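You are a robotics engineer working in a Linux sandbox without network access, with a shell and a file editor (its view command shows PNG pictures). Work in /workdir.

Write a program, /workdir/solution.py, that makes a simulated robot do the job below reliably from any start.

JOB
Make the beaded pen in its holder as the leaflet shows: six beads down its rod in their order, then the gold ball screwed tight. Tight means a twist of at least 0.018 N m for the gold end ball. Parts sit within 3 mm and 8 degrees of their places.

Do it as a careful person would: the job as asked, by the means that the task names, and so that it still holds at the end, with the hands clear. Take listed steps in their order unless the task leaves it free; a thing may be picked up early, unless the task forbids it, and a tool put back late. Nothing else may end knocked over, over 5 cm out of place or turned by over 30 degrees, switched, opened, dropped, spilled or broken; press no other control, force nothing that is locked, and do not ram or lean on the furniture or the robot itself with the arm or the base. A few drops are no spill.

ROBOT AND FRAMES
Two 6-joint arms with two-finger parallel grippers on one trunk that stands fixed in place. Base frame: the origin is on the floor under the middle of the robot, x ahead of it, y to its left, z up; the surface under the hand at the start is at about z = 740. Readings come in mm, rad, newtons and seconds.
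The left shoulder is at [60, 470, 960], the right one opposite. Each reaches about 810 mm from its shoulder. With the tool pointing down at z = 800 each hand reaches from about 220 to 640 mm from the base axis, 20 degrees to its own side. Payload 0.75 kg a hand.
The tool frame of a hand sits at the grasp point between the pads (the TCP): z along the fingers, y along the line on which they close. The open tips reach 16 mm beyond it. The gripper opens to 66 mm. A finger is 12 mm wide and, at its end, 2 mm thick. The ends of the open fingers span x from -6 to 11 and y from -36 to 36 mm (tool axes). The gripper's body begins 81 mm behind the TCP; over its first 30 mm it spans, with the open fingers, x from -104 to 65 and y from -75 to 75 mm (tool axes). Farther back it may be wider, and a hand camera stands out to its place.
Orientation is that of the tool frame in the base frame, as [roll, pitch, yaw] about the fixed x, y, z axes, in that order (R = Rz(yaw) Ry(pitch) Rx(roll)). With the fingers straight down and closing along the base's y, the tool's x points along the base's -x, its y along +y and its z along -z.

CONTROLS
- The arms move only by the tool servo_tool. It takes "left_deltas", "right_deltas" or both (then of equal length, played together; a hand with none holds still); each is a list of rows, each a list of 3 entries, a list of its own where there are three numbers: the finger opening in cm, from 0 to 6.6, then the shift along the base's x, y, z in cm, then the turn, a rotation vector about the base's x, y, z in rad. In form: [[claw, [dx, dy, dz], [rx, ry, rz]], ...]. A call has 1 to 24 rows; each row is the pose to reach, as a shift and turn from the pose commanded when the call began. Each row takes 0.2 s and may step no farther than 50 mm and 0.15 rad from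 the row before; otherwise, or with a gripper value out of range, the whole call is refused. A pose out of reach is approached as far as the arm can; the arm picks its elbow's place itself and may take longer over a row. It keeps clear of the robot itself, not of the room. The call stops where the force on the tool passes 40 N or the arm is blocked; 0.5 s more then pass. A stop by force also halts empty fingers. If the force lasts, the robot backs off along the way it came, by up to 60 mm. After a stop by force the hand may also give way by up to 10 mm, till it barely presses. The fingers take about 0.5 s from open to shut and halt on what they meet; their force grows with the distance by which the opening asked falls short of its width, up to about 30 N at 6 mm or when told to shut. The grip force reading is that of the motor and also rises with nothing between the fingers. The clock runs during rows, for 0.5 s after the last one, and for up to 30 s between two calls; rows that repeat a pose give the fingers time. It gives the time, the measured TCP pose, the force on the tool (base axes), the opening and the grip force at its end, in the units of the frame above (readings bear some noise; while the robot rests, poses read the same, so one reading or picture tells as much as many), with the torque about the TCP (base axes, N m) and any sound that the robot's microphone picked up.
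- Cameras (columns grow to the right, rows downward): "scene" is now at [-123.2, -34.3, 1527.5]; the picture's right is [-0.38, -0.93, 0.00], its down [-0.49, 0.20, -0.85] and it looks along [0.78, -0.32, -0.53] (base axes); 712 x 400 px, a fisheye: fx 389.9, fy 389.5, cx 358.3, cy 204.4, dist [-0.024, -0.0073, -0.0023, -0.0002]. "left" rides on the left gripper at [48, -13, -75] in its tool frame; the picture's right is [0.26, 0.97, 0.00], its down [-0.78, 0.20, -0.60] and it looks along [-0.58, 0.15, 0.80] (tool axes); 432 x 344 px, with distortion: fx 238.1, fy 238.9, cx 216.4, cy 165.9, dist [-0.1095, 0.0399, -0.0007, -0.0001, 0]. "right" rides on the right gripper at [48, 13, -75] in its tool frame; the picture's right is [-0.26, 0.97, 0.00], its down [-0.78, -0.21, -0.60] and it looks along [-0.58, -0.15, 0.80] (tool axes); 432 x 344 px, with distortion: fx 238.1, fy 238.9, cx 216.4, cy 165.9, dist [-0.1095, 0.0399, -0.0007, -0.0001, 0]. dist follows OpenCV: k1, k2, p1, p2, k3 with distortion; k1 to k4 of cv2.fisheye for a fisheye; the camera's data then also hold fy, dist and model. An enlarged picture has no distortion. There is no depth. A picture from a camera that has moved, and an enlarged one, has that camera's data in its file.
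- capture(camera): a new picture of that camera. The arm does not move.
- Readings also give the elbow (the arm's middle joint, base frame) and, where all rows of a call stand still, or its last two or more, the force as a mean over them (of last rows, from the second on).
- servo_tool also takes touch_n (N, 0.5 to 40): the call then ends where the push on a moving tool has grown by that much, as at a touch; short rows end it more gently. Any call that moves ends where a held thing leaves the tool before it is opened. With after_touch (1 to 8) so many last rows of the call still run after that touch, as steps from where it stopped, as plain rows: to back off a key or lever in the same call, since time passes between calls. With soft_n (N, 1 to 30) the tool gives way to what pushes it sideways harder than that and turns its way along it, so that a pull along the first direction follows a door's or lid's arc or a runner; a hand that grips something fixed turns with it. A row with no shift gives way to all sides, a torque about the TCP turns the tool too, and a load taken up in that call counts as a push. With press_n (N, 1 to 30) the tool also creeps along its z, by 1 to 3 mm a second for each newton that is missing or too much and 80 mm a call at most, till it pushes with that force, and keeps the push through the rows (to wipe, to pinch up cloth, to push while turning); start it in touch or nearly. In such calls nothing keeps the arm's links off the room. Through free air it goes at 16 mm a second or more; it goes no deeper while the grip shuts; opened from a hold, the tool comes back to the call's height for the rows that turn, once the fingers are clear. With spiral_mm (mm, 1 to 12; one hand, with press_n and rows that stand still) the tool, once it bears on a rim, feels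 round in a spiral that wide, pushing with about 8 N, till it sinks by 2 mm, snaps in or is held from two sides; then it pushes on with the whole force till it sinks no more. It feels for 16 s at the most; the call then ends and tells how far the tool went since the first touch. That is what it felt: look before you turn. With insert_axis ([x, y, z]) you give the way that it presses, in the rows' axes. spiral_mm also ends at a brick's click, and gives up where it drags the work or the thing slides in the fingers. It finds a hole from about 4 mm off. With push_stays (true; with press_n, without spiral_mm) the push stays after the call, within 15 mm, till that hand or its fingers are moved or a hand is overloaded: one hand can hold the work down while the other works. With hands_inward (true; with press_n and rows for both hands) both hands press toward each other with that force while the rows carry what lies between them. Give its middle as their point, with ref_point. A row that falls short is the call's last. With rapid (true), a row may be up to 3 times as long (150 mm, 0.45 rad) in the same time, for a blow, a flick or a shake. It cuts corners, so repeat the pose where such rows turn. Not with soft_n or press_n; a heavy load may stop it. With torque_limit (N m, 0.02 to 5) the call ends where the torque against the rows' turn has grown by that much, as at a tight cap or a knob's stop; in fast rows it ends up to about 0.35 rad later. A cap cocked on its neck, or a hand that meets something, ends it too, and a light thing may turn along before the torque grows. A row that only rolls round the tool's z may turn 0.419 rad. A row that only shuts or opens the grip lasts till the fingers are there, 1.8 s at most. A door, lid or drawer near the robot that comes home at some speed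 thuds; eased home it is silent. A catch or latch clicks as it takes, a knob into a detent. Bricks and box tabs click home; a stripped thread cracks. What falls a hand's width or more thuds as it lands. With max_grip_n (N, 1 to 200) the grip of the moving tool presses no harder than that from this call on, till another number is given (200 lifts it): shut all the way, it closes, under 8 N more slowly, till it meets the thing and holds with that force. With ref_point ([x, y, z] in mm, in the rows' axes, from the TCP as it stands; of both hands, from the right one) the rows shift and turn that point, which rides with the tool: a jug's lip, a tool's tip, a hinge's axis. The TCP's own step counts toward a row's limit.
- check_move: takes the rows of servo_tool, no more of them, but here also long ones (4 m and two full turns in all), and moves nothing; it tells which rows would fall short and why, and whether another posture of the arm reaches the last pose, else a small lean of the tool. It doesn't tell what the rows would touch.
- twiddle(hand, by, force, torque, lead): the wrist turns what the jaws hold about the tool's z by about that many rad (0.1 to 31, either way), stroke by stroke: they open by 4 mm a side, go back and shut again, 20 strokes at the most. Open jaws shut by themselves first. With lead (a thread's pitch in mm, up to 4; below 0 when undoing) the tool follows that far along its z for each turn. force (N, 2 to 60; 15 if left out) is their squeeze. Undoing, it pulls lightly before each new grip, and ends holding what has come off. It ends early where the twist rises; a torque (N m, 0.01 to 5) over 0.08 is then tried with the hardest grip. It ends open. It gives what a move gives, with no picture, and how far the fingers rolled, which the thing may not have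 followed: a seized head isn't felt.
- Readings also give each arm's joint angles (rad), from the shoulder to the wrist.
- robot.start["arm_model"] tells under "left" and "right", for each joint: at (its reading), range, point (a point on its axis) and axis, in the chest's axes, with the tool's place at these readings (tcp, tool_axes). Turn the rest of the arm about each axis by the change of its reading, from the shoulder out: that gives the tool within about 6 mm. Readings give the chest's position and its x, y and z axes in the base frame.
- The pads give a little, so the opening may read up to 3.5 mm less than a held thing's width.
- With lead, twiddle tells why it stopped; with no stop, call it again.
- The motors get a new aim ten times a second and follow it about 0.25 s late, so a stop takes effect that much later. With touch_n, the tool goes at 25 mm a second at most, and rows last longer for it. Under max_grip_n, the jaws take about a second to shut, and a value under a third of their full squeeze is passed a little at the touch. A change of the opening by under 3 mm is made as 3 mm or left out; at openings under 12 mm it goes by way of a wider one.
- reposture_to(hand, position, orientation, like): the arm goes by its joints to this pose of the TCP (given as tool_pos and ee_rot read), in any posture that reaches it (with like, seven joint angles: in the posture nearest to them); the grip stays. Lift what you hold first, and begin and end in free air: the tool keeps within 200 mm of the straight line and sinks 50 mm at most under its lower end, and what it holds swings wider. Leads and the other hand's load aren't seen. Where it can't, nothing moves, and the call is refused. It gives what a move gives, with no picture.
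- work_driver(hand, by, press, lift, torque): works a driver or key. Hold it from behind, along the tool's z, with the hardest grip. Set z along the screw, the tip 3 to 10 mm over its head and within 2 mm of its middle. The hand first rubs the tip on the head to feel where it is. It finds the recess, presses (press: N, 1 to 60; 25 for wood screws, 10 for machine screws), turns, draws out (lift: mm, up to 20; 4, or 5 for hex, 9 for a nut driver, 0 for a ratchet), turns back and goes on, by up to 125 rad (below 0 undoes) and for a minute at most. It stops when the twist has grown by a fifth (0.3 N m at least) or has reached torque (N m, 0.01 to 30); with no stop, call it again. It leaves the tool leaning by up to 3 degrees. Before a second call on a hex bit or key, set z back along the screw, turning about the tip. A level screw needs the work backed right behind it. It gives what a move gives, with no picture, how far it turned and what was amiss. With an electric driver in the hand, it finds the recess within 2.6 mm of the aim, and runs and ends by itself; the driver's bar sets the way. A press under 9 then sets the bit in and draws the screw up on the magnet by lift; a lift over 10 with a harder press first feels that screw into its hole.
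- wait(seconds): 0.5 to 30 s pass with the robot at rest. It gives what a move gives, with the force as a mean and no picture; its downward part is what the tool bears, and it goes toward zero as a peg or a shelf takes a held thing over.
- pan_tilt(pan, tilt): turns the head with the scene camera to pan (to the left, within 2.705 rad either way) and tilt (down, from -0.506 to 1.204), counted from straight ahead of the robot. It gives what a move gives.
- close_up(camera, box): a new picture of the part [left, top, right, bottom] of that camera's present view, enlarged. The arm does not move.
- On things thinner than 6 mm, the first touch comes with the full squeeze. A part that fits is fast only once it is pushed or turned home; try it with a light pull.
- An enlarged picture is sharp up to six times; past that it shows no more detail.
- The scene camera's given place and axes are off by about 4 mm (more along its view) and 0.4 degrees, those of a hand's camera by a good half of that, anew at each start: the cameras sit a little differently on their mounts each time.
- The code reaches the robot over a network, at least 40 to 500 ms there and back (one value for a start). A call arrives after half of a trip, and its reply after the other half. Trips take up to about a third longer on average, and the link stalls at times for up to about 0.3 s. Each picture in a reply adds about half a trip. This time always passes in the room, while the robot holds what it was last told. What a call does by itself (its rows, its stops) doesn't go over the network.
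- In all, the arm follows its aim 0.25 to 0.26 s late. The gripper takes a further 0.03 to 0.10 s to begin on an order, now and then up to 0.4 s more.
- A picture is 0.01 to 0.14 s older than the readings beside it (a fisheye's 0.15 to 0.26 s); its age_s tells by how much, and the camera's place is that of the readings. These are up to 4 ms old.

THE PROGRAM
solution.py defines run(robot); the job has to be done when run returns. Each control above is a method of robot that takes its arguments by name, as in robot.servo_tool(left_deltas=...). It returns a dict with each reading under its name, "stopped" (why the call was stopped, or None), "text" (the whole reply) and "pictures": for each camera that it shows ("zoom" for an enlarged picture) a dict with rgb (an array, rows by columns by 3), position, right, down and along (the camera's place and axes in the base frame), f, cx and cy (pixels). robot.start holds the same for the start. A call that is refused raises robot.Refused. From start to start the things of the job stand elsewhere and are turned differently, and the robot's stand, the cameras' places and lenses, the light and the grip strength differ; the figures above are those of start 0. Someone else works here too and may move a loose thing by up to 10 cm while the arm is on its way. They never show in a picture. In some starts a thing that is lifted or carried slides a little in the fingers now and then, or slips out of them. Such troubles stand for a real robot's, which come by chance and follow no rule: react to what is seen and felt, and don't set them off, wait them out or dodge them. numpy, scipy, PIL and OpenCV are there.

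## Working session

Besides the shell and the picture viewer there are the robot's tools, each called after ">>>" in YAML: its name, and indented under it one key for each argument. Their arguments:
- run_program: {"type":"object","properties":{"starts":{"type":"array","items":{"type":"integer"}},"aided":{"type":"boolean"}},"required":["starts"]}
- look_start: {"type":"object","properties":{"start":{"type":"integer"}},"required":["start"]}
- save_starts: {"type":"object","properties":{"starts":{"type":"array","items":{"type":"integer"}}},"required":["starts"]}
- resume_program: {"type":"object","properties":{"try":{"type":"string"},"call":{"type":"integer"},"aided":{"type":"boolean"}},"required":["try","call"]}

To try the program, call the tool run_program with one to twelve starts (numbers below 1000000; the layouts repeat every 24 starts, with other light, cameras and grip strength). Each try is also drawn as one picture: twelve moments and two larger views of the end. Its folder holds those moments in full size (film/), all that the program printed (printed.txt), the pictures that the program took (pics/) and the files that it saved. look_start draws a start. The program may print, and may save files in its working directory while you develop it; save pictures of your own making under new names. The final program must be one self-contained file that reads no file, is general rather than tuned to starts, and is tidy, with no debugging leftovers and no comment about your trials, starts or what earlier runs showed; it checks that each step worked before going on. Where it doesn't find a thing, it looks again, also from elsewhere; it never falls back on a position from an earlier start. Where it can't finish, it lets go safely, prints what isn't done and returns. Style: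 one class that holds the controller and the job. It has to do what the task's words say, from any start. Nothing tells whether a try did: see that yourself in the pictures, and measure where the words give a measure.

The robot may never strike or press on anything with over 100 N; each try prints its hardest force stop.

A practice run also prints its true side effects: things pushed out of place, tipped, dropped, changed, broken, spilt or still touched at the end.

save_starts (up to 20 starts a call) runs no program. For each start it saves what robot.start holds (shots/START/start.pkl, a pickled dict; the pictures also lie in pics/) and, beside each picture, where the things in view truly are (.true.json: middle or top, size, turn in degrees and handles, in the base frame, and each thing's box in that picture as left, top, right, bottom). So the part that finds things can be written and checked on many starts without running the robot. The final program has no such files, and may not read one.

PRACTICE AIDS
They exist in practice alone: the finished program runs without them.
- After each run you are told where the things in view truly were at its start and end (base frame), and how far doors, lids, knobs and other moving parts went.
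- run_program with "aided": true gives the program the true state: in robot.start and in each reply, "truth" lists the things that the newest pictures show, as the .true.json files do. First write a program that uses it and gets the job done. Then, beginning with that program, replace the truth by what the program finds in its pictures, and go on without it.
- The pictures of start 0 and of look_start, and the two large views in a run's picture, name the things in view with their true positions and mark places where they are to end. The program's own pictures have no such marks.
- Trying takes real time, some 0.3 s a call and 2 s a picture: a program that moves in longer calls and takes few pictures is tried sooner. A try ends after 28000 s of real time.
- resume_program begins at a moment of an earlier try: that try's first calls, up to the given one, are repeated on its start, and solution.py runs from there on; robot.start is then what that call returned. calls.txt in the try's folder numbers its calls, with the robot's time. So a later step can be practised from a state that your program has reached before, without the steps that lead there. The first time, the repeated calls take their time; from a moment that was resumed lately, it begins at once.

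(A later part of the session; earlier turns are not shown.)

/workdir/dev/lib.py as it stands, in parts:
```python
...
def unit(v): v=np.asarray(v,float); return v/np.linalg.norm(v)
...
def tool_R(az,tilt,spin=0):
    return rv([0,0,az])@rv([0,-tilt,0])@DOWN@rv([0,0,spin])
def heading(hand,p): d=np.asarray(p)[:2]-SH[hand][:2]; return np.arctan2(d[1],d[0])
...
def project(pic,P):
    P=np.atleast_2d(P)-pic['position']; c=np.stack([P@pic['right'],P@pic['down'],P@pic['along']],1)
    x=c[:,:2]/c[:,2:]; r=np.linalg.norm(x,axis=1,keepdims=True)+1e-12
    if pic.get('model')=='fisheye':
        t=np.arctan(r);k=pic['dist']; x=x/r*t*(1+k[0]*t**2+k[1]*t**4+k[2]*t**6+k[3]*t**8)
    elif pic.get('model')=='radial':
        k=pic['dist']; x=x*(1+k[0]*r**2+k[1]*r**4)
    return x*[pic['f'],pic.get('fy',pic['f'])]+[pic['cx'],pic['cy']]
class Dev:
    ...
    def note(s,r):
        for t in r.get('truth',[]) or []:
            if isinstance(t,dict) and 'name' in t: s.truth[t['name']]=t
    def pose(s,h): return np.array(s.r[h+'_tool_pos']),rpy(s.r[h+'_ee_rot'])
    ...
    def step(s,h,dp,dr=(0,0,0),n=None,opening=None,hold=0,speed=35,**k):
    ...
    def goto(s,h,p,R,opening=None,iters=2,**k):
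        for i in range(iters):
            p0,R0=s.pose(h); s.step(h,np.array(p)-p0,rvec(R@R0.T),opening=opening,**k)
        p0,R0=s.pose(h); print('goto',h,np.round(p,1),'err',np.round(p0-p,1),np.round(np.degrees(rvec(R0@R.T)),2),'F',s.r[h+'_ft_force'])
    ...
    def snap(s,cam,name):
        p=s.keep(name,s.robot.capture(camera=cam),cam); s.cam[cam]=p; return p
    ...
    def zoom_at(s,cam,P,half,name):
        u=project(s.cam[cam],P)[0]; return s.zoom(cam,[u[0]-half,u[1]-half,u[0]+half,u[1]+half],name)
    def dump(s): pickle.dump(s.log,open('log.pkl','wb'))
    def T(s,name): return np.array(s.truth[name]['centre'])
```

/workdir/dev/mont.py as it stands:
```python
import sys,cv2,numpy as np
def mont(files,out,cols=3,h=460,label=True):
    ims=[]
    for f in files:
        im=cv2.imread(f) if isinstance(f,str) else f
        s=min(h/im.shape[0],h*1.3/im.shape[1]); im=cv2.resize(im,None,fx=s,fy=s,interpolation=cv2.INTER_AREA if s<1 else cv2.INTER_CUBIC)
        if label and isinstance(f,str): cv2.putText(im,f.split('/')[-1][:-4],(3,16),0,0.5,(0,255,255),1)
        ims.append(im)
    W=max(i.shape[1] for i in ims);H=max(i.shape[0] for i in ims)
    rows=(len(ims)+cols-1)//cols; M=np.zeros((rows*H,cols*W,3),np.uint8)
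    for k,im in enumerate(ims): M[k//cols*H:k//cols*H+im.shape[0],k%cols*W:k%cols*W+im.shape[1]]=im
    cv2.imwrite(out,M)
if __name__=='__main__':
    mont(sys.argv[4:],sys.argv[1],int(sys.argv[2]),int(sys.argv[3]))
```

View /workdir/pics/m.png

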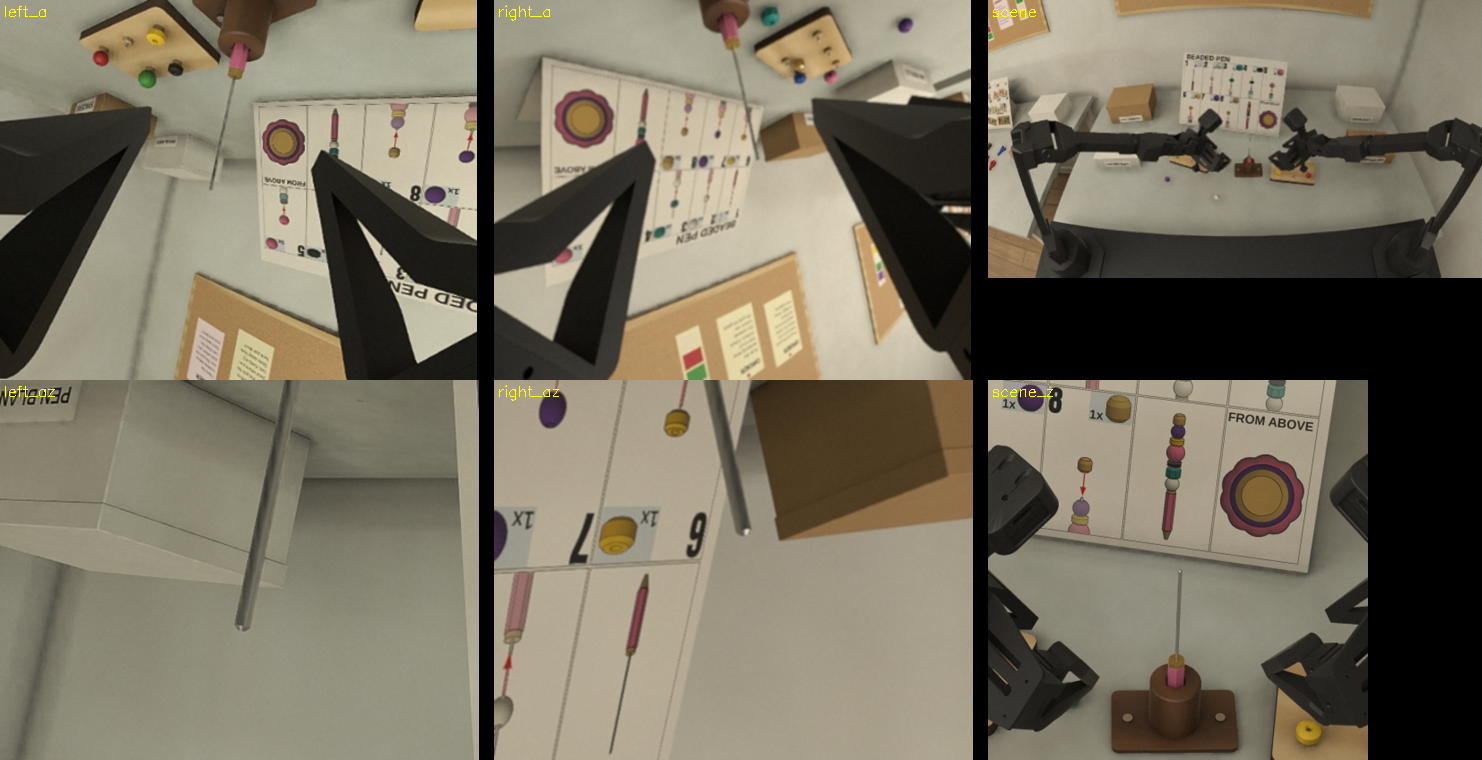

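View /workdir/pics/m2.png

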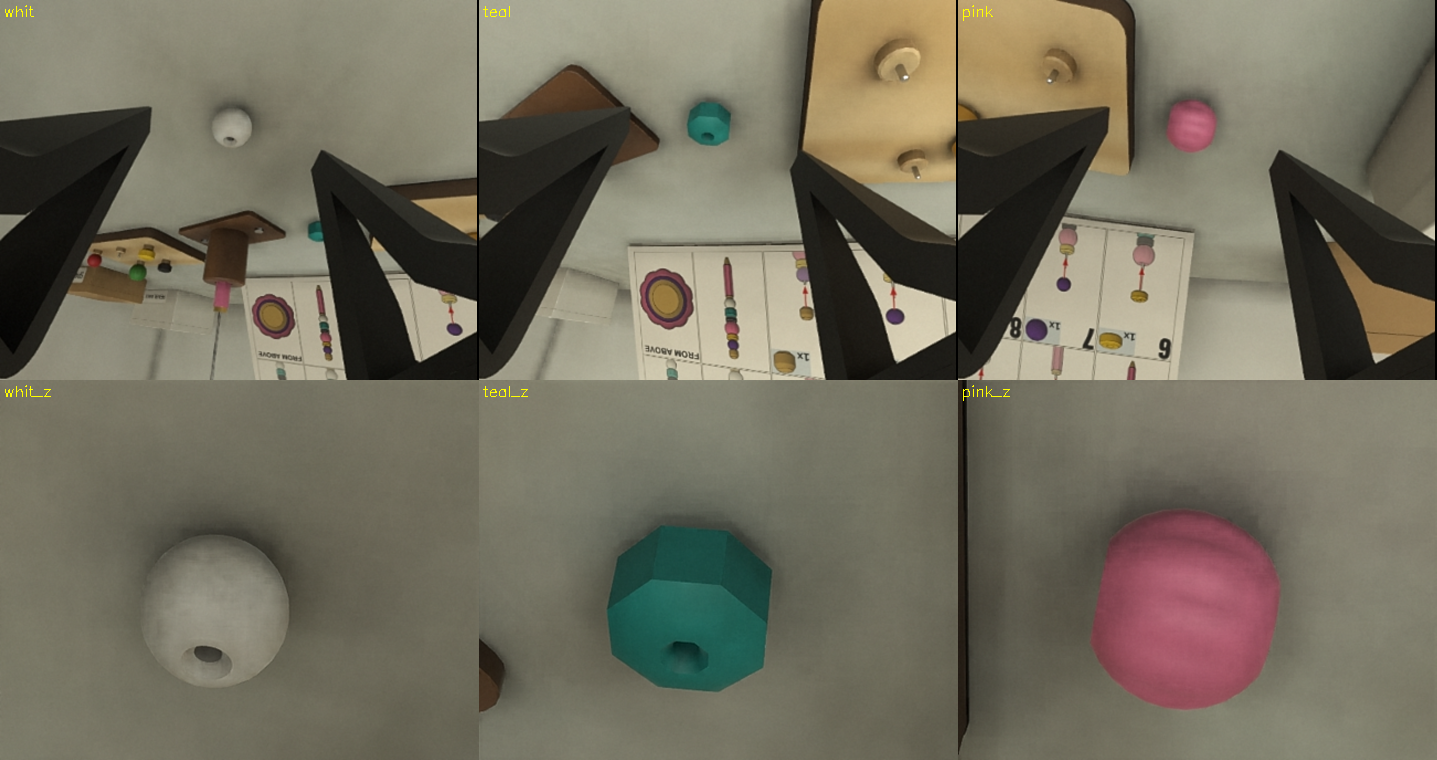

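```bash
cd /workdir && cat >> dev/lib.py <<'EOF'
def ray(pic,u):
    return unit(pic['along']+pic['right']*(u[0]-pic['cx'])/pic['f']+pic['down']*(u[1]-pic['cy'])/pic['f'])
def recentre(pic,d,f,n):
    d=unit(d); r=unit(pic['right']-d*(pic['right']@d)); dn=np.cross(d,r)
    K=np.array([[pic['f'],0,pic['cx']],[0,pic['f'],pic['cy']],[0,0,1]]); K2=np.array([[f,0,n/2],[0,f,n/2],[0,0,1]])
    H=K@np.array([pic['right'],pic['down'],pic['along']])@np.array([r,dn,d]).T@np.linalg.inv(K2)
    im=cv2.warpPerspective(pic['rgb'],H,(n,n),flags=cv2.WARP_INVERSE_MAP|cv2.INTER_LINEAR,borderMode=cv2.BORDER_REPLICATE)
    return dict(rgb=im,position=pic['position'],right=r,down=dn,along=d,f=f,cx=n/2,cy=n/2)
def find_ball(pic,P,rad):
    dist=np.linalg.norm(P-pic['position']); v=recentre(dict(pic,rgb=cv2.GaussianBlur(pic['rgb'],(0,0),1.2)),P-pic['position'],dist*6,300)
    lab=cv2.cvtColor(v['rgb'].astype(np.float32)/255,cv2.COLOR_RGB2Lab); lab=cv2.GaussianBlur(lab,(0,0),1)
    gx=cv2.Sobel(lab,cv2.CV_32F,1,0);gy=cv2.Sobel(lab,cv2.CV_32F,0,1)
    xx=(gx*gx).sum(2);yy=(gy*gy).sum(2);xy=(gx*gy).sum(2); n=xx+yy+100
    a=(xx-yy)/n;b=2*xy/n; best=(-1,)
    for r in np.arange(rad*6*0.85,rad*6*1.15,0.5):
        k=int(r+4); Y,X=np.mgrid[-k:k+1,-k:k+1].astype(np.float32); q=np.hypot(X,Y)+1e-6; w=np.exp(-(q-r)**2/2); w/=w.sum()
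        s=cv2.filter2D(a,-1,w*(X*X-Y*Y)/q/q)+cv2.filter2D(b,-1,w*2*X*Y/q/q)
        _,m,_,u=cv2.minMaxLoc(s)
        if m>best[0]: best=(m,u,r)
    m,u,r=best
    return pic['position']+ray(v,u)*rad/np.sin(np.arctan(r/v['f'])),m
def pick(d,h,name,R,rad,depth=11,grip=None):
    b=d.T(name).copy(); tag=name[:4]
    d.goto(h,b-R[:,2]*50,R,opening=45)
    d.snap(h,tag+'0')
    for i,back in enumerate([25,depth]):
        z=d.zoom_at(h,b,55,tag+'_z%d'%i); b,m=find_ball(z,b,rad); print('seen',b.round(1),m,d.T(name))
        d.goto(h,b-R[:,2]*back,R)
    z=d.zoom_at(h,b,55,tag+'_z2') ; b,m=find_ball(z,b,rad); p,Rm=d.pose(h); print('in tool',((b-p)@Rm).round(1),m)
    d.step(h,[0,0,0],opening=0,hold=3,**({'max_grip_n':grip} if grip else {})); print('grip',d.r[h+'_opening'],d.r[h+'_grip_force'])
    d.step(h,[0,0,40],speed=15)
    p,Rm=d.pose(h); z=d.zoom_at(h,p+Rm@[0,0,depth],50,tag+'_held')
    print('truth',d.truth[name],'in read tool',((d.T(name)-p)@Rm).round(1))
EOF
python3 - <<'EOF'
import re
s=open('/workdir/dev/lib.py').read()
s=s.replace("""        u=project(s.cam[cam],P)[0]; return""","""        c=s.cam[cam]
        if cam!='scene':
            p,R=s.pose(cam); sg=-1 if cam=='left' else 1
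            al=unit([-.58,-.15*sg,.8]); ri=unit([-.26*sg,.97,0])
            c=dict(f=238.,cx=216.,cy=166.,model='radial',dist=[-.11,.04],position=p+R@[48,13*sg,-75],along=R@al,right=R@ri,down=R@np.cross(al,ri))
        u=project(c,P)[0]; return""")
open('/workdir/dev/lib.py','w').write(s)
EOF
cat > solution.py <<'EOF'
import sys; sys.path.insert(0,'/workdir/dev')
from lib import *
def run(robot):
    d=Dev(robot)
    tip=np.array([475,-40,913.])
    h='right'; az=heading(h,tip); u=np.array([np.cos(az),np.sin(az),0])
    d.goto(h,tip-u*170+[0,0,110],tool_R(az,np.radians(30)),iters=1)
    d.goto(h,tip-u*110+[0,0,30],tool_R(az,np.radians(42)))
    h='left'; name='white round bead'; T=np.radians(30)
    b=d.T(name); R=tool_R(heading(h,b),T)
    d.goto(h,b+[-30,30,150],R,iters=1)
    pick(d,h,name,R,9.5)
    p,_=d.pose(h); R=tool_R(heading(h,tip),T)
    d.goto(h,[p[0],p[1],980],R,iters=1)
    d.goto(h,tip+[0,0,45]-R[:,2]*11,R)
    print('live truth?',[t for t in d.r.get('truth',[]) if t['name']==name])
    for i in range(5):
        d.zoom_at('right',tip+[0,0,10],40,'obs%d'%i)
        e=tip+[0,0,14]-d.T(name); print(d.truth[name],e)
        d.step(h,e)
    p,Rm=d.pose(h); d.zoom_at(h,p+Rm@[0,0,11]-[0,0,8],70,'own')
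    for i in range(8):
        d.step(h,[0,0,-4]); d.zoom_at('right',tip,40,'ins%d'%i)
        print(d.r[h+'_tool_pos'],d.r[h+'_ft_force'],d.truth[name],d.truth['pink pen blank'])
    d.step(h,[0,0,0],opening=35,hold=3); print(d.r['text'])
    d.step(h,-R[:,2]*50)
    d.snap('right','end'); print(d.truth[name],d.truth['pink pen blank'])
    d.dump()
EOF
```

```text
(no output)
```

>>> run_program:
  starts: [0]
  aided: true

```text
start 0: the program ran to its end; ended at 39 s after 50 calls; force stops 0; side effects: none; picture: runs/005_start0/film.png
truly, at the start (base frame, mm): white round bead middle [358.0, 69.0, 748.0], turned -112.0 degrees; teal faceted bead middle [498.0, 46.0, 747.0], turned 81.0 degrees; black flat bead middle [497.0, -178.0, 763.0], turned -100.0 degrees; pink ribbed bead middle [568.0, 269.0, 751.0], turned -20.0 degrees; yellow flat bead middle [447.0, -142.0, 763.0], turned -100.0 degrees; purple round bead middle [428.0, 247.0, 748.0], turned 2.0 degrees; gold end ball middle [548.0, 152.0, 760.0], turned -100.0 degrees; pink pen blank middle [475.0, -40.0, 829.0], turned -90.0 degrees; bead board middle [536.0, 163.0, 752.0], turned -110.0 degrees; blue faceted bead middle [572.0, 179.0, 765.0], turned -110.0 degrees; red round bead middle [429.0, -249.0, 766.0], turned -100.0 degrees; bead board middle [465.0, -200.0, 752.0], turned -100.0 degrees; green ribbed bead middle [488.0, -232.0, 769.0], turned -100.0 degrees
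truly, at the end (base frame, mm): white round bead middle [476.0, -40.0, 825.0], turned -121.0 degrees; teal faceted bead middle [498.0, 46.0, 747.0], turned 81.0 degrees; black flat bead middle [497.0, -178.0, 763.0], turned -100.0 degrees; pink ribbed bead middle [568.0, 269.0, 751.0], turned -20.0 degrees; yellow flat bead middle [447.0, -142.0, 763.0], turned -100.0 degrees; purple round bead middle [428.0, 247.0, 748.0], turned 2.0 degrees; gold end ball middle [548.0, 152.0, 760.0], turned -100.0 degrees; pink pen blank middle [475.0, -40.0, 829.0], turned -90.0 degrees; bead board middle [465.0, -200.0, 752.0], turned -100.0 degrees; green ribbed bead middle [488.0, -232.0, 769.0], turned -100.0 degrees; bead board middle [536.0, 163.0, 752.0], turned -110.0 degrees; blue faceted bead middle [572.0, 179.0, 765.0], turned -110.0 degrees; leaflet middle [777.0, 20.0, 873.0], turned -102.0 degrees
-90.0, 'tilt': 0, 'foot_top_z': [745.0, 913.0]}
[470.0, -41.1, 923.9] [0.2, -1.8, 1.9] {'name': 'white round bead', 'centre': [474.0, -41.0, 910.0], 'size': [19.0, 19.0, 17.0], 'yaw': -109.0, 'tilt': 1, 'foot_top_z': [902.0, 919.0]} {'name': 'pink pen blank', 'centre': [475.0, -40.0, 829.0], 'size': [12.0, 14.0, 168.0], 'yaw': -90.0, 'tilt': 0, 'foot_top_z': [745.0, 913.0]}
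[469.9, -40.9, 919.5] [2.4, -1.3, 1.9] {'name': 'white round bead', 'centre': [474.0, -41.0, 905.0], 'size': [19.0, 19.0, 17.0], 'yaw': -109.0, 'tilt': 1, 'foot_top_z': [897.0, 914.0]} {'name': 'pink pen blank', 'centre': [475.0, -40.0, 829.0], 'size': [12.0, 14.0, 168.0], 'yaw': -90.0, 'tilt': 0, 'foot_top_z': [745.0, 913.0]}
[469.8, -41.0, 916.7] [-0.2, 0.7, 0.9] {'name': 'white round bead', 'centre': [474.0, -41.0, 903.0], 'size': [19.0, 19.0, 17.0], 'yaw': -109.0, 'tilt': 1, 'foot_top_z': [894.0, 911.0]} {'name': 'pink pen blank', 'centre': [475.0, -40.0, 829.0], 'size': [12.0, 14.0, 168.0], 'yaw': -90.0, 'tilt': 0, 'foot_top_z': [745.0, 913.0]}
[469.8, -40.8, 912.1] [0.7, -0.1, 1.8] {'name': 'white round bead', 'centre': [474.0, -41.0, 898.0], 'size': [19.0, 19.0, 17.0], 'yaw': -109.0, 'tilt': 1, 'foot_top_z': [890.0, 907.0]} {'name': 'pink pen blank', 'centre': [475.0, -40.0, 829.0], 'size': [12.0, 14.0, 168.0], 'yaw': -90.0, 'tilt': 0, 'foot_top_z': [745.0, 913.0]}
t: 38.2
left_tool_pos: [470.1, -40.7, 911.6]
left_ee_rot: [3.138, 0.539, 2.252]
left_ft_force: [0.7, -0.2, 1.3]
left_mean force: [0.43, -0.43, 1.73]
left_moment: [0.05, 0.06, -0.04]
left_opening: 34.9
left_grip_force: 0.0
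left_joint angles: [0.897, 0.796, 0.0, 0.923, -0.009, 0.885, 0.01]
left_elbow: [220.0, 270.0, 1127.2]
right_tool_pos: [396.9, -118.2, 938.3]
right_ee_rot: [-3.138, 0.729, -2.33]
right_ft_force: [0.1, -0.7, 1.0]
right_mean force: [-0.6, -0.92, 0.2]
right_moment: [0.0, 0.01, 0.02]
right_opening: 65.9
right_grip_force: 0.1
right_joint angles: [0.808, 0.141, 0.0, 1.997, -0.002, 0.274, -0.002]
right_elbow: [129.9, -397.0, 1249.0]
left joints allow a turn about the tool's z of: [2.967, -2.967]
chest position: [0.0, -0.1, 959.9]
chest axes: [[1.0, 0.0, 0.0], [0.0, 1.0, 0.0], [0.0, 0.0, 1.0]]
head pan, tilt: [-0.389, 0.562]
{'name': 'white round bead', 'centre': [476.0, -40.0, 825.0], 'size': [19.0, 19.0, 17.0], 'yaw': -121.0, 'tilt': 0, 'foot_top_z': [817.0, 834.0]} {'name': 'pink pen blank', 'centre': [475.0, -40.0, 829.0], 'size': [12.0, 14.0, 168.0], 'yaw': -90.0, 'tilt': 0, 'foot_top_z': [745.0, 913.0]}
```

```bash
cd /workdir && head -32 runs/005_start0/printed.txt | sed "s/'size': [^]]*],//g; s/'name': //g; s/, 'foot_top_z[^}]*//g" | cut -c1-260; cd runs/005_start0; python3 ../../dev/mont.py ../../pics/m.png 4 360 whit_z1.png whit_z2.png whit_held.png own.png obs4.png ins1.png ins5.png end.png
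```

```text
goto right [ 356.9 -162.3 1023. ] err [-1.  -0.4 -2.8] [-0.32  1.53  0.29] F [2.2, 3.9, 0.4]
goto right [ 398.6 -119.2  943. ] err [-1.4 -1.4 -4.5] [-0.34 -0.18  0.27] F [-1.0, -2.9, 0.7]
goto left [328.  99. 898.] err [-2.8  1.7 -1.7] [ 0.47  1.44 -0.43] F [2.4, -3.2, -0.3]
goto left [343.1  89.1 791.3] err [ 1.4  2.1 -0.1] [ 0.1  -0.27  0.34] F [-2.2, 2.8, 1.6]
seen [358.9  66.  752.9] 0.5539524555206299 [358.  69. 748.]
goto left [351.4  76.  774.6] err [ 0.6 -0.9  0.1] [ 0.15 -0.24  0.17] F [-1.0, 2.8, 2.3]
seen [358.1  66.6 752.4] 0.4283439517021179 [358.  69. 748.]
goto left [354.9  71.  761.9] err [-1.5 -1.2  0.2] [-0.17  0.1  -0.21] F [-4.0, 4.7, 5.1]
in tool [ 0.2  2.6 10.7] 0.4726259112358093
grip 17.0 29.9
truth {'white round bead', 'centre': [357.0, 69.0, 778.0],  'yaw': -112.0, 'tilt': 1} in read tool [ 4.4  1.  13.4]
goto left [354.6  70.6 980. ] err [ 3.3 -2.2 -4.6] [ 0.36  0.33 -0.07] F [1.1, -0.4, -2.3]
goto left [471.5 -35.7 967.5] err [-0.4 -1.  -1.8] [-0.16 -0.03 -0.04] F [-1.3, 1.8, 0.5]
live truth? [{'white round bead', 'centre': [475.0, -36.0, 952.0],  'yaw': -109.0, 'tilt': 1}]
{'white round bead', 'centre': [475.0, -36.0, 952.0],  'yaw': -109.0, 'tilt': 1} [  0.  -4. -25.]
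{'white round bead', 'centre': [477.0, -39.0, 933.0],  'yaw': -109.0, 'tilt': 1} [-2. -1. -6.]
{'white round bead', 'centre': [477.0, -39.0, 927.0],  'yaw': -109.0, 'tilt': 1} [-2. -1.  0.]
{'white round bead', 'centre': [477.0, -39.0, 926.0],  'yaw': -109.0, 'tilt': 1} [-2. -1.  1.]
{'white round bead', 'centre': [475.0, -40.0, 926.0],  'yaw': -109.0, 'tilt': 1} [0. 0. 1.]
[470.2, -40.8, 936.2] [1.5, -2.1, 1.4] {'white round bead', 'centre': [474.0, -40.0, 923.0],  'yaw': -109.0, 'tilt': 1} {'pink pen blank', 'centre': [475.0, -40.0, 829.0],  'yaw': -90.0, 'tilt': 0}
[470.4, -40.9, 933.9] [1.3, -1.8, 2.5] {'white round bead', 'centre': [474.0, -41.0, 920.0],  'yaw': -109.0, 'tilt': 1} {'pink pen blank', 'centre': [475.0, -40.0, 829.0],  'yaw': -90.0, 'tilt': 0}
[470.6, -41.3, 931.9] [0.6, -1.0, 1.4] {'white round bead', 'centre': [474.0, -41.0, 918.0],  'yaw': -109.0, 'tilt': 1} {'pink pen blank', 'centre': [475.0, -40.0, 829.0],  'yaw': -90.0, 'tilt': 0}
[469.9, -40.7, 926.5] [0.5, -0.9, 1.7] {'white round bead', 'centre': [474.0, -40.0, 913.0],  'yaw': -109.0, 'tilt': 1} {'pink pen blank', 'centre': [475.0, -40.0, 829.0],  'yaw': -90.0, 'tilt': 0}
[470.0, -41.1, 923.9] [0.2, -1.8, 1.9] {'white round bead', 'centre': [474.0, -41.0, 910.0],  'yaw': -109.0, 'tilt': 1} {'pink pen blank', 'centre': [475.0, -40.0, 829.0],  'yaw': -90.0, 'tilt': 0}
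[469.9, -40.9, 919.5] [2.4, -1.3, 1.9] {'white round bead', 'centre': [474.0, -41.0, 905.0],  'yaw': -109.0, 'tilt': 1} {'pink pen blank', 'centre': [475.0, -40.0, 829.0],  'yaw': -90.0, 'tilt': 0}
[469.8, -41.0, 916.7] [-0.2, 0.7, 0.9] {'white round bead', 'centre': [474.0, -41.0, 903.0],  'yaw': -109.0, 'tilt': 1} {'pink pen blank', 'centre': [475.0, -40.0, 829.0],  'yaw': -90.0, 'tilt': 0}
[469.8, -40.8, 912.1] [0.7, -0.1, 1.8] {'white round bead', 'centre': [474.0, -41.0, 898.0],  'yaw': -109.0, 'tilt': 1} {'pink pen blank', 'centre': [475.0, -40.0, 829.0],  'yaw': -90.0, 'tilt': 0}
t: 38.2
left_tool_pos: [470.1, -40.7, 911.6]
left_ee_rot: [3.138, 0.539, 2.252]
left_ft_force: [0.7, -0.2, 1.3]
left_mean force: [0.43, -0.43, 1.73]
```

View /workdir/pics/m.png

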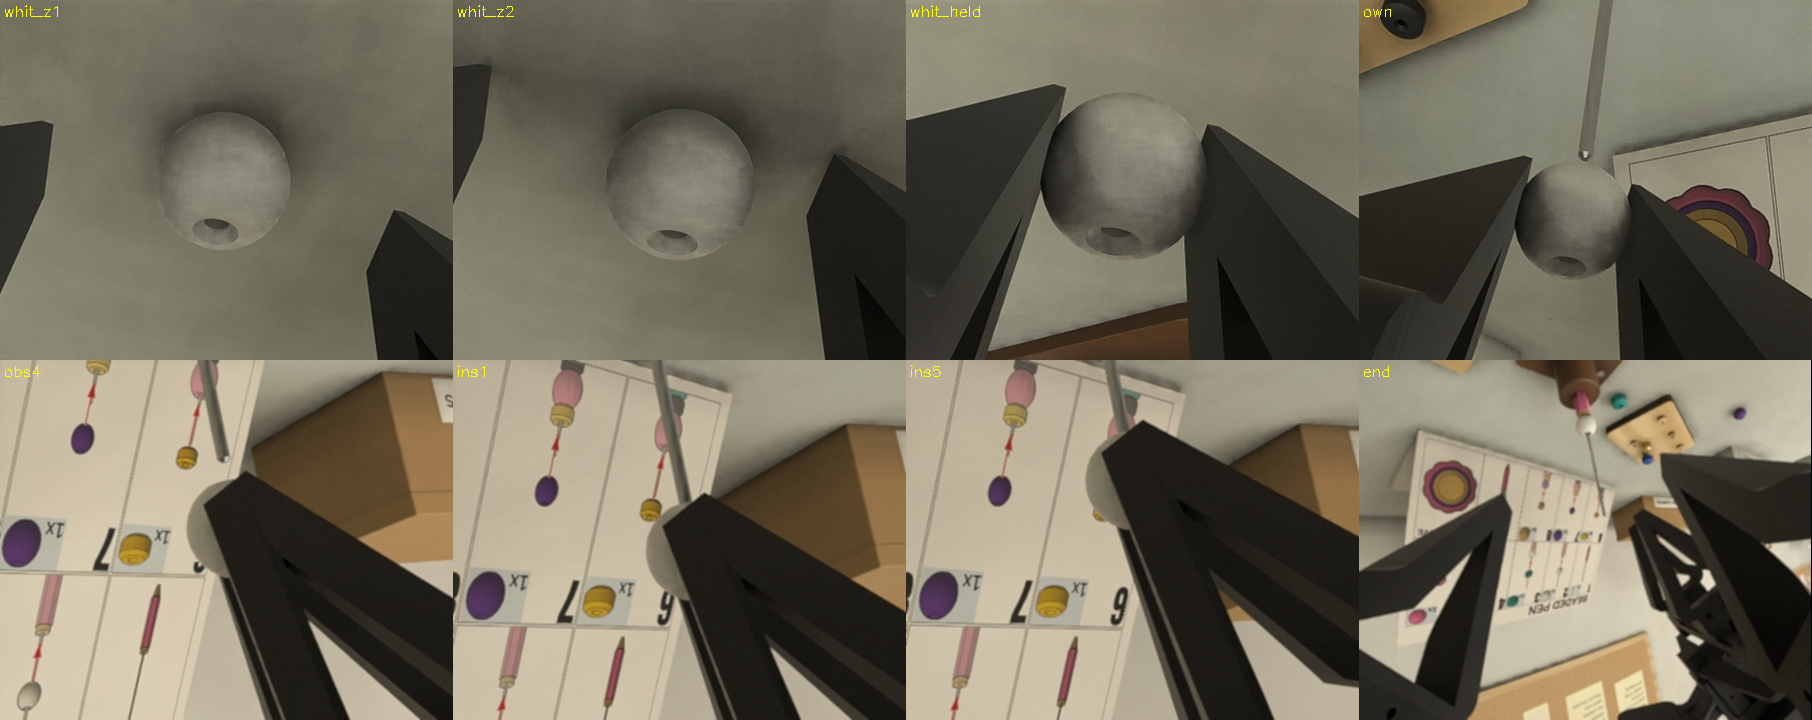

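```bash
cd /workdir && sed -i 's/def pick(d,h,name,R,rad,depth=11,grip=None):/def pick(d,h,name,R,rad,depth=11,grip=None,op=45):/; s/d.goto(h,b-R\[:,2\]\*50,R,opening=45)/d.goto(h,b-R[:,2]*50,R,opening=op)/' dev/lib.py && cat >> dev/lib.py <<'EOF'
def tr(d,name):
    t=d.truth[name]; return '%s c%s yaw %s tilt %s z%s'%(name[:9],t['centre'],t['yaw'],t['tilt'],t['foot_top_z'])
def _servo(s,**k):
    s.r=s.robot.servo_tool(**k); s.note(s.r)
    if s.r['stopped']: print('STOP',s.r['stopped'])
    for l in s.r['text'].split('\n'):
        if not l.startswith(('t:','left','right','chest','head')): print('  TEXT',l)
    return s.r
Dev.servo=_servo
EOF
cat > solution.py <<'EOF'
import sys; sys.path.insert(0,'/workdir/dev')
from lib import *
def run(robot):
    d=Dev(robot)
    tip=np.array([475,-40,913.])
    h='right'; az=heading(h,tip)-0.5; u=np.array([np.cos(az),np.sin(az),0])
    d.goto(h,tip-u*170+[0,0,110],tool_R(az,np.radians(30)),iters=1)
    d.goto(h,tip-u*100+[0,0,-20],tool_R(az,np.radians(62)))
    h='left'; name='gold end ball'; T=np.radians(30)
    b=d.T(name); R=tool_R(heading(h,b),T)
    d.goto(h,b+[-30,30,150],R,iters=1)
    pick(d,h,name,R,8,op=32)
    p,_=d.pose(h); R=tool_R(heading(h,tip),T)
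    d.goto(h,[p[0],p[1],980],R,iters=1)
    d.goto(h,tip+[0,0,45]-R[:,2]*11,R)
    d.zoom_at('right',tip+[0,0,20],40,'obs0')
    for i in range(7):
        e=tip+[0,0,14]-d.T(name); print(tr(d,name),e)
        d.step(h,e)
    d.zoom_at('right',tip+[0,0,10],36,'obs1')
    p,Rm=d.pose(h); d.zoom_at(h,p+Rm@[0,0,11]-[0,0,8],70,'own')
    for i in range(7):
        d.step(h,[0,0,-3])
        print(d.r[h+'_tool_pos'],d.r[h+'_ft_force'],tr(d,name),tr(d,'pink pen blank'))
    d.zoom_at('right',tip,36,'obs2')
    d.dump()
EOF
```

```text
(no output)
```

>>> run_program:
  starts: [0]
  aided: true

```text
start 0: the program ran to its end; ended at 34 s after 38 calls; force stops 0; side effects: pen ball is still touched; picture: runs/006_start0/film.png
truly, at the start (base frame, mm): white round bead middle [358.0, 69.0, 748.0], turned -112.0 degrees; teal faceted bead middle [498.0, 46.0, 747.0], turned 81.0 degrees; black flat bead middle [497.0, -178.0, 763.0], turned -100.0 degrees; pink ribbed bead middle [568.0, 269.0, 751.0], turned -20.0 degrees; yellow flat bead middle [447.0, -142.0, 763.0], turned -100.0 degrees; purple round bead middle [428.0, 247.0, 748.0], turned 2.0 degrees; gold end ball middle [548.0, 152.0, 760.0], turned -100.0 degrees; pink pen blank middle [475.0, -40.0, 829.0], turned -90.0 degrees; bead board middle [536.0, 163.0, 752.0], turned -110.0 degrees; blue faceted bead middle [572.0, 179.0, 765.0], turned -110.0 degrees; red round bead middle [429.0, -249.0, 766.0], turned -100.0 degrees; bead board middle [465.0, -200.0, 752.0], turned -100.0 degrees; green ribbed bead middle [488.0, -232.0, 769.0], turned -100.0 degrees
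truly, at the end (base frame, mm): teal faceted bead middle [498.0, 46.0, 747.0], turned 81.0 degrees; black flat bead middle [497.0, -178.0, 763.0], turned -100.0 degrees; pink ribbed bead middle [568.0, 269.0, 751.0], turned -20.0 degrees; purple round bead middle [428.0, 247.0, 748.0], turned 2.0 degrees; gold end ball middle [476.0, -42.0, 919.0], turned -121.0 degrees; pink pen blank middle [475.0, -41.0, 829.0], turned -90.0 degrees; bead board middle [465.0, -200.0, 752.0], turned -100.0 degrees; bead board middle [536.0, 163.0, 752.0], turned -110.0 degrees; blue faceted bead middle [572.0, 179.0, 765.0], turned -110.0 degrees; leaflet middle [777.0, 20.0, 873.0], turned -102.0 degrees
 1.8]
seen [542.3 153.2 770.2] 0.6286067962646484 [548. 152. 760.]
goto left [531.8 160.  791.8] err [ 1.  -0.9  1. ] [-0.04 -0.21  0.04] F [-1.4, 1.3, 1.2]
seen [542.1 152.9 768.8] 0.6441836357116699 [548. 152. 760.]
goto left [537.5 155.9 778.3] err [ 0.4 -1.3 -0.2] [-0.21 -0.09 -0.31] F [-2.7, 2.2, 2.3]
in tool [ 0.3  1.4 12. ] 0.6478474736213684
grip 14.1 30.6
truth {'name': 'gold end ball', 'centre': [543.0, 151.0, 784.0], 'size': [16.0, 16.0, 16.0], 'yaw': -103.0, 'tilt': 1, 'foot_top_z': [776.0, 793.0]} in read tool [ 1.   0.7 21.2]
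goto left [534.8 155.7 980. ] err [ 4.7 -5.8 -2.2] [-0.17  0.54  0.05] F [0.8, -1.0, -2.2]
goto left [471.5 -35.7 967.5] err [1.7 0.7 0.6] [ 0.28 -0.57 -0.26] F [-5.2, 7.4, -0.9]
gold end  c[482.0, -39.0, 950.0] yaw -121.0 tilt 2 z[942.0, 959.0] [ -7.  -1. -23.]
gold end  c[478.0, -39.0, 921.0] yaw -120.0 tilt 0 z[913.0, 929.0] [-3. -1.  6.]
gold end  c[476.0, -38.0, 921.0] yaw -120.0 tilt 1 z[913.0, 929.0] [-1. -2.  6.]
gold end  c[473.0, -41.0, 929.0] yaw -120.0 tilt 1 z[921.0, 937.0] [ 2.  1. -2.]
gold end  c[473.0, -41.0, 929.0] yaw -120.0 tilt 0 z[921.0, 937.0] [ 2.  1. -2.]
gold end  c[473.0, -42.0, 930.0] yaw -120.0 tilt 0 z[922.0, 938.0] [ 2.  2. -3.]
gold end  c[475.0, -43.0, 931.0] yaw -120.0 tilt 0 z[923.0, 939.0] [ 0.  3. -4.]
[467.5, -36.5, 936.5] [5.7, -6.6, 3.1] gold end  c[476.0, -40.0, 919.0] yaw -121.0 tilt 0 z[911.0, 927.0] pink pen  c[475.0, -40.0, 829.0] yaw -92.0 tilt 0 z[745.0, 913.0]
[467.8, -36.7, 936.5] [3.7, -6.4, 3.6] gold end  c[476.0, -41.0, 919.0] yaw -121.0 tilt 0 z[911.0, 927.0] pink pen  c[475.0, -40.0, 829.0] yaw -92.0 tilt 0 z[745.0, 913.0]
[468.3, -37.2, 936.4] [3.1, -5.4, 4.9] gold end  c[476.0, -41.0, 919.0] yaw -121.0 tilt 1 z[911.0, 927.0] pink pen  c[475.0, -41.0, 829.0] yaw -90.0 tilt 1 z[745.0, 913.0]
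[468.3, -37.2, 936.4] [2.9, -5.3, 5.3] gold end  c[476.0, -42.0, 919.0] yaw -121.0 tilt 1 z[911.0, 927.0] pink pen  c[475.0, -41.0, 829.0] yaw -90.0 tilt 1 z[745.0, 913.0]
[468.3, -37.2, 936.3] [1.9, -4.5, 7.1] gold end  c[476.0, -42.0, 919.0] yaw -121.0 tilt 1 z[911.0, 927.0] pink pen  c[475.0, -41.0, 829.0] yaw -90.0 tilt 1 z[745.0, 913.0]
[468.3, -37.2, 936.2] [3.1, -4.8, 7.5] gold end  c[476.0, -42.0, 919.0] yaw -121.0 tilt 1 z[911.0, 927.0] pink pen  c[475.0, -41.0, 829.0] yaw -90.0 tilt 1 z[745.0, 913.0]
[468.3, -37.3, 936.2] [-0.8, -0.9, 8.8] gold end  c[476.0, -42.0, 919.0] yaw -121.0 tilt 1 z[911.0, 927.0] pink pen  c[475.0, -41.0, 829.0] yaw -90.0 tilt 1 z[745.0, 913.0]
```

```bash
cd /workdir && R=$(ls -d runs/* | tail -1); cat $R/printed.txt | sed "s/'size': [^]]*],//g; s/'name': //g; s/, 'foot_top_z[^}]*//g" | cut -c1-200; tail -3 $R/calls.txt; cd $R; python3 ../../dev/mont.py ../../pics/m.png 4 360 gold_z1.png gold_z2.png gold_held.png own.png obs0.png obs1.png obs2.png gold0.png
```

```text
goto right [ 312.8  -90.7 1023. ] err [ 0.8 -0.6 -5.5] [-0.58  0.75  0.41] F [1.9, 5.0, 0.3]
goto right [379.6 -69.9 893. ] err [-1.  -3.6 -2.9] [-0.37 -0.23  0.27] F [-0.2, -3.2, 1.7]
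goto left [518. 182. 910.] err [-1.4  1.4  4.9] [-0.56  0.74 -0.1 ] F [0.7, 0.3, 2.5]
goto left [527.1 165.6 803.3] err [-0.1 -1.2 -0.7] [-0.19 -0.25 -0.24] F [-4.0, 2.3, 1.8]
seen [542.3 153.2 770.2] 0.6286067962646484 [548. 152. 760.]
goto left [531.8 160.  791.8] err [ 1.  -0.9  1. ] [-0.04 -0.21  0.04] F [-1.4, 1.3, 1.2]
seen [542.1 152.9 768.8] 0.6441836357116699 [548. 152. 760.]
goto left [537.5 155.9 778.3] err [ 0.4 -1.3 -0.2] [-0.21 -0.09 -0.31] F [-2.7, 2.2, 2.3]
in tool [ 0.3  1.4 12. ] 0.6478474736213684
grip 14.1 30.6
truth {'gold end ball', 'centre': [543.0, 151.0, 784.0],  'yaw': -103.0, 'tilt': 1} in read tool [ 1.   0.7 21.2]
goto left [534.8 155.7 980. ] err [ 4.7 -5.8 -2.2] [-0.17  0.54  0.05] F [0.8, -1.0, -2.2]
goto left [471.5 -35.7 967.5] err [1.7 0.7 0.6] [ 0.28 -0.57 -0.26] F [-5.2, 7.4, -0.9]
gold end  c[482.0, -39.0, 950.0] yaw -121.0 tilt 2 z[942.0, 959.0] [ -7.  -1. -23.]
gold end  c[478.0, -39.0, 921.0] yaw -120.0 tilt 0 z[913.0, 929.0] [-3. -1.  6.]
gold end  c[476.0, -38.0, 921.0] yaw -120.0 tilt 1 z[913.0, 929.0] [-1. -2.  6.]
gold end  c[473.0, -41.0, 929.0] yaw -120.0 tilt 1 z[921.0, 937.0] [ 2.  1. -2.]
gold end  c[473.0, -41.0, 929.0] yaw -120.0 tilt 0 z[921.0, 937.0] [ 2.  1. -2.]
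gold end  c[473.0, -42.0, 930.0] yaw -120.0 tilt 0 z[922.0, 938.0] [ 2.  2. -3.]
gold end  c[475.0, -43.0, 931.0] yaw -120.0 tilt 0 z[923.0, 939.0] [ 0.  3. -4.]
[467.5, -36.5, 936.5] [5.7, -6.6, 3.1] gold end  c[476.0, -40.0, 919.0] yaw -121.0 tilt 0 z[911.0, 927.0] pink pen  c[475.0, -40.0, 829.0] yaw -92.0 tilt 0 z[745.0, 913.0]
[467.8, -36.7, 936.5] [3.7, -6.4, 3.6] gold end  c[476.0, -41.0, 919.0] yaw -121.0 tilt 0 z[911.0, 927.0] pink pen  c[475.0, -40.0, 829.0] yaw -92.0 tilt 0 z[745.0, 913.0]
[468.3, -37.2, 936.4] [3.1, -5.4, 4.9] gold end  c[476.0, -41.0, 919.0] yaw -121.0 tilt 1 z[911.0, 927.0] pink pen  c[475.0, -41.0, 829.0] yaw -90.0 tilt 1 z[745.0, 913.0]
[468.3, -37.2, 936.4] [2.9, -5.3, 5.3] gold end  c[476.0, -42.0, 919.0] yaw -121.0 tilt 1 z[911.0, 927.0] pink pen  c[475.0, -41.0, 829.0] yaw -90.0 tilt 1 z[745.0, 913.0]
[468.3, -37.2, 936.3] [1.9, -4.5, 7.1] gold end  c[476.0, -42.0, 919.0] yaw -121.0 tilt 1 z[911.0, 927.0] pink pen  c[475.0, -41.0, 829.0] yaw -90.0 tilt 1 z[745.0, 913.0]
[468.3, -37.2, 936.2] [3.1, -4.8, 7.5] gold end  c[476.0, -42.0, 919.0] yaw -121.0 tilt 1 z[911.0, 927.0] pink pen  c[475.0, -41.0, 829.0] yaw -90.0 tilt 1 z[745.0, 913.0]
[468.3, -37.3, 936.2] [-0.8, -0.9, 8.8] gold end  c[476.0, -42.0, 919.0] yaw -121.0 tilt 1 z[911.0, 927.0] pink pen  c[475.0, -41.0, 829.0] yaw -90.0 tilt 1 z[745.0, 913.0]
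36 32.9 s servo_tool
37 33.7 s servo_tool
38 33.8 s close_up
```

View /workdir/pics/m.png

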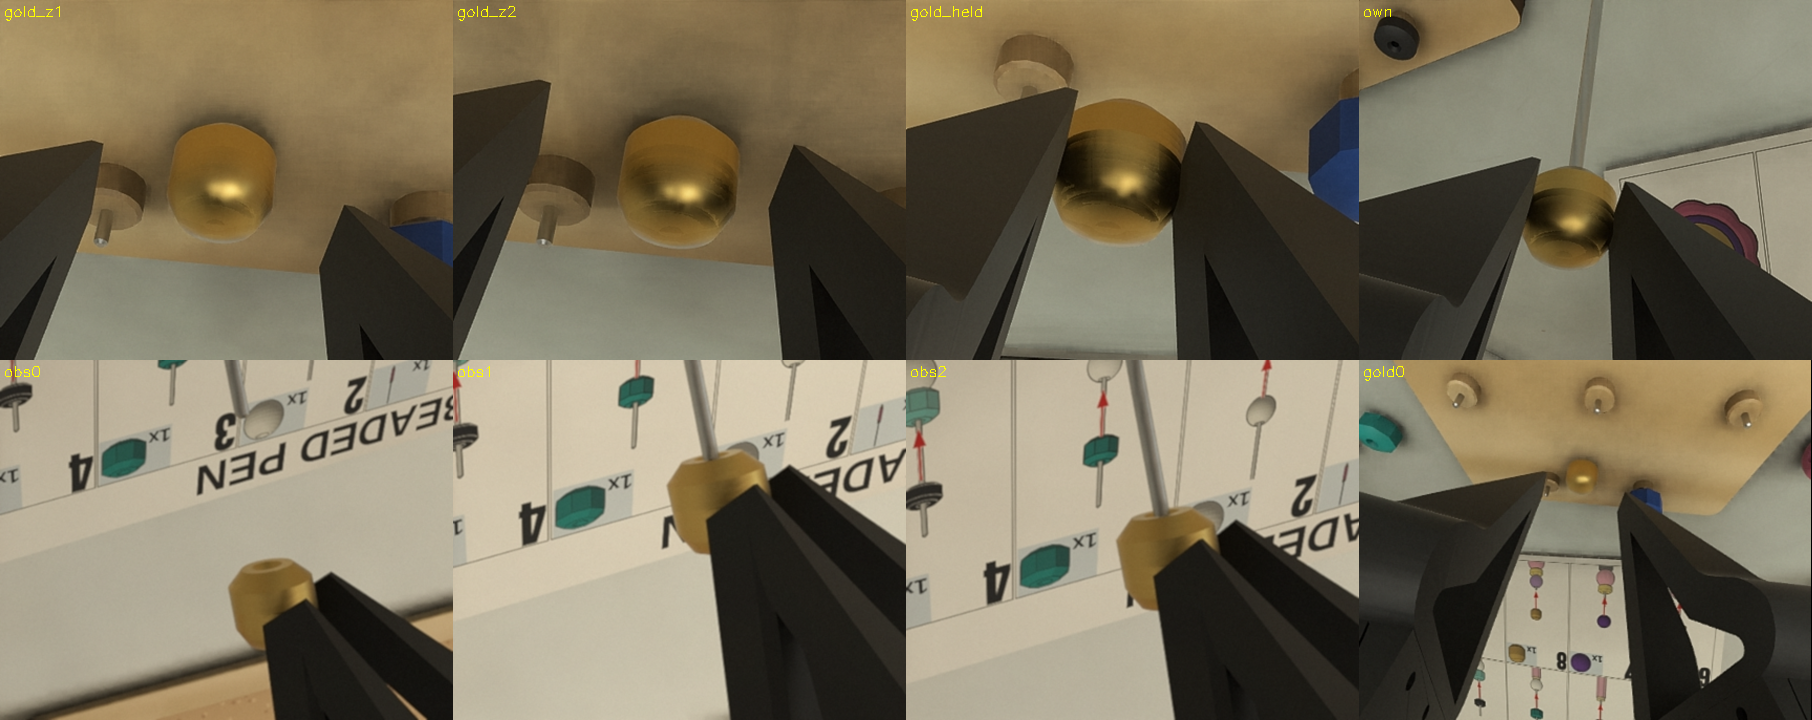

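```bash
cd /workdir && cat > solution.py <<'EOF'
import sys; sys.path.insert(0,'/workdir/dev')
from lib import *
def run(robot):
    print(robot.start.keys())
    r=robot.wait(seconds=0.5); robot.start.update({k:v for k,v in r.items() if k!='pictures'})
    d=Dev(robot); h='left'; name='gold end ball'; tip=np.array([475,-40,913.])
    def show(tag): print(tag,d.r[h+'_tool_pos'],d.r[h+'_ft_force'],d.r[h+'_moment'],d.r[h+'_opening'],tr(d,name),tr(d,'pink pen blank'))
    d.step(h,[0,0,7]); show('up')
    for i in range(4):
        d.step(h,[0,0,0],[0,0,0.15],ref_point=list(d.pose(h)[1][:,2]*11)); show('ccw')
    for i in range(8):
        d.step(h,[0,0,0],[0,0,-0.15],ref_point=list(d.pose(h)[1][:,2]*11)); show('cw')
    d.zoom_at('right',tip,36,'obs3')
    d.step(h,[0,0,0],opening=26,hold=3); show('open')
    d.zoom_at('right',tip,36,'obs4')
    d.step(h,[0,0,0],[0,0,0.6],ref_point=list(d.pose(h)[1][:,2]*11)); show('back')
    for i in range(4):
        r=robot.twiddle(hand=h,by=6.0,force=8,torque=0.03,lead=0.5); d.r=r; d.note(r)
        print([l for l in r['text'].split('\n') if not l.startswith(('left','right','chest','head'))]); show('tw')
        d.zoom_at('right',tip,36,'tw%d'%i)
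    d.dump()
EOF
```

```text
(no output)
```

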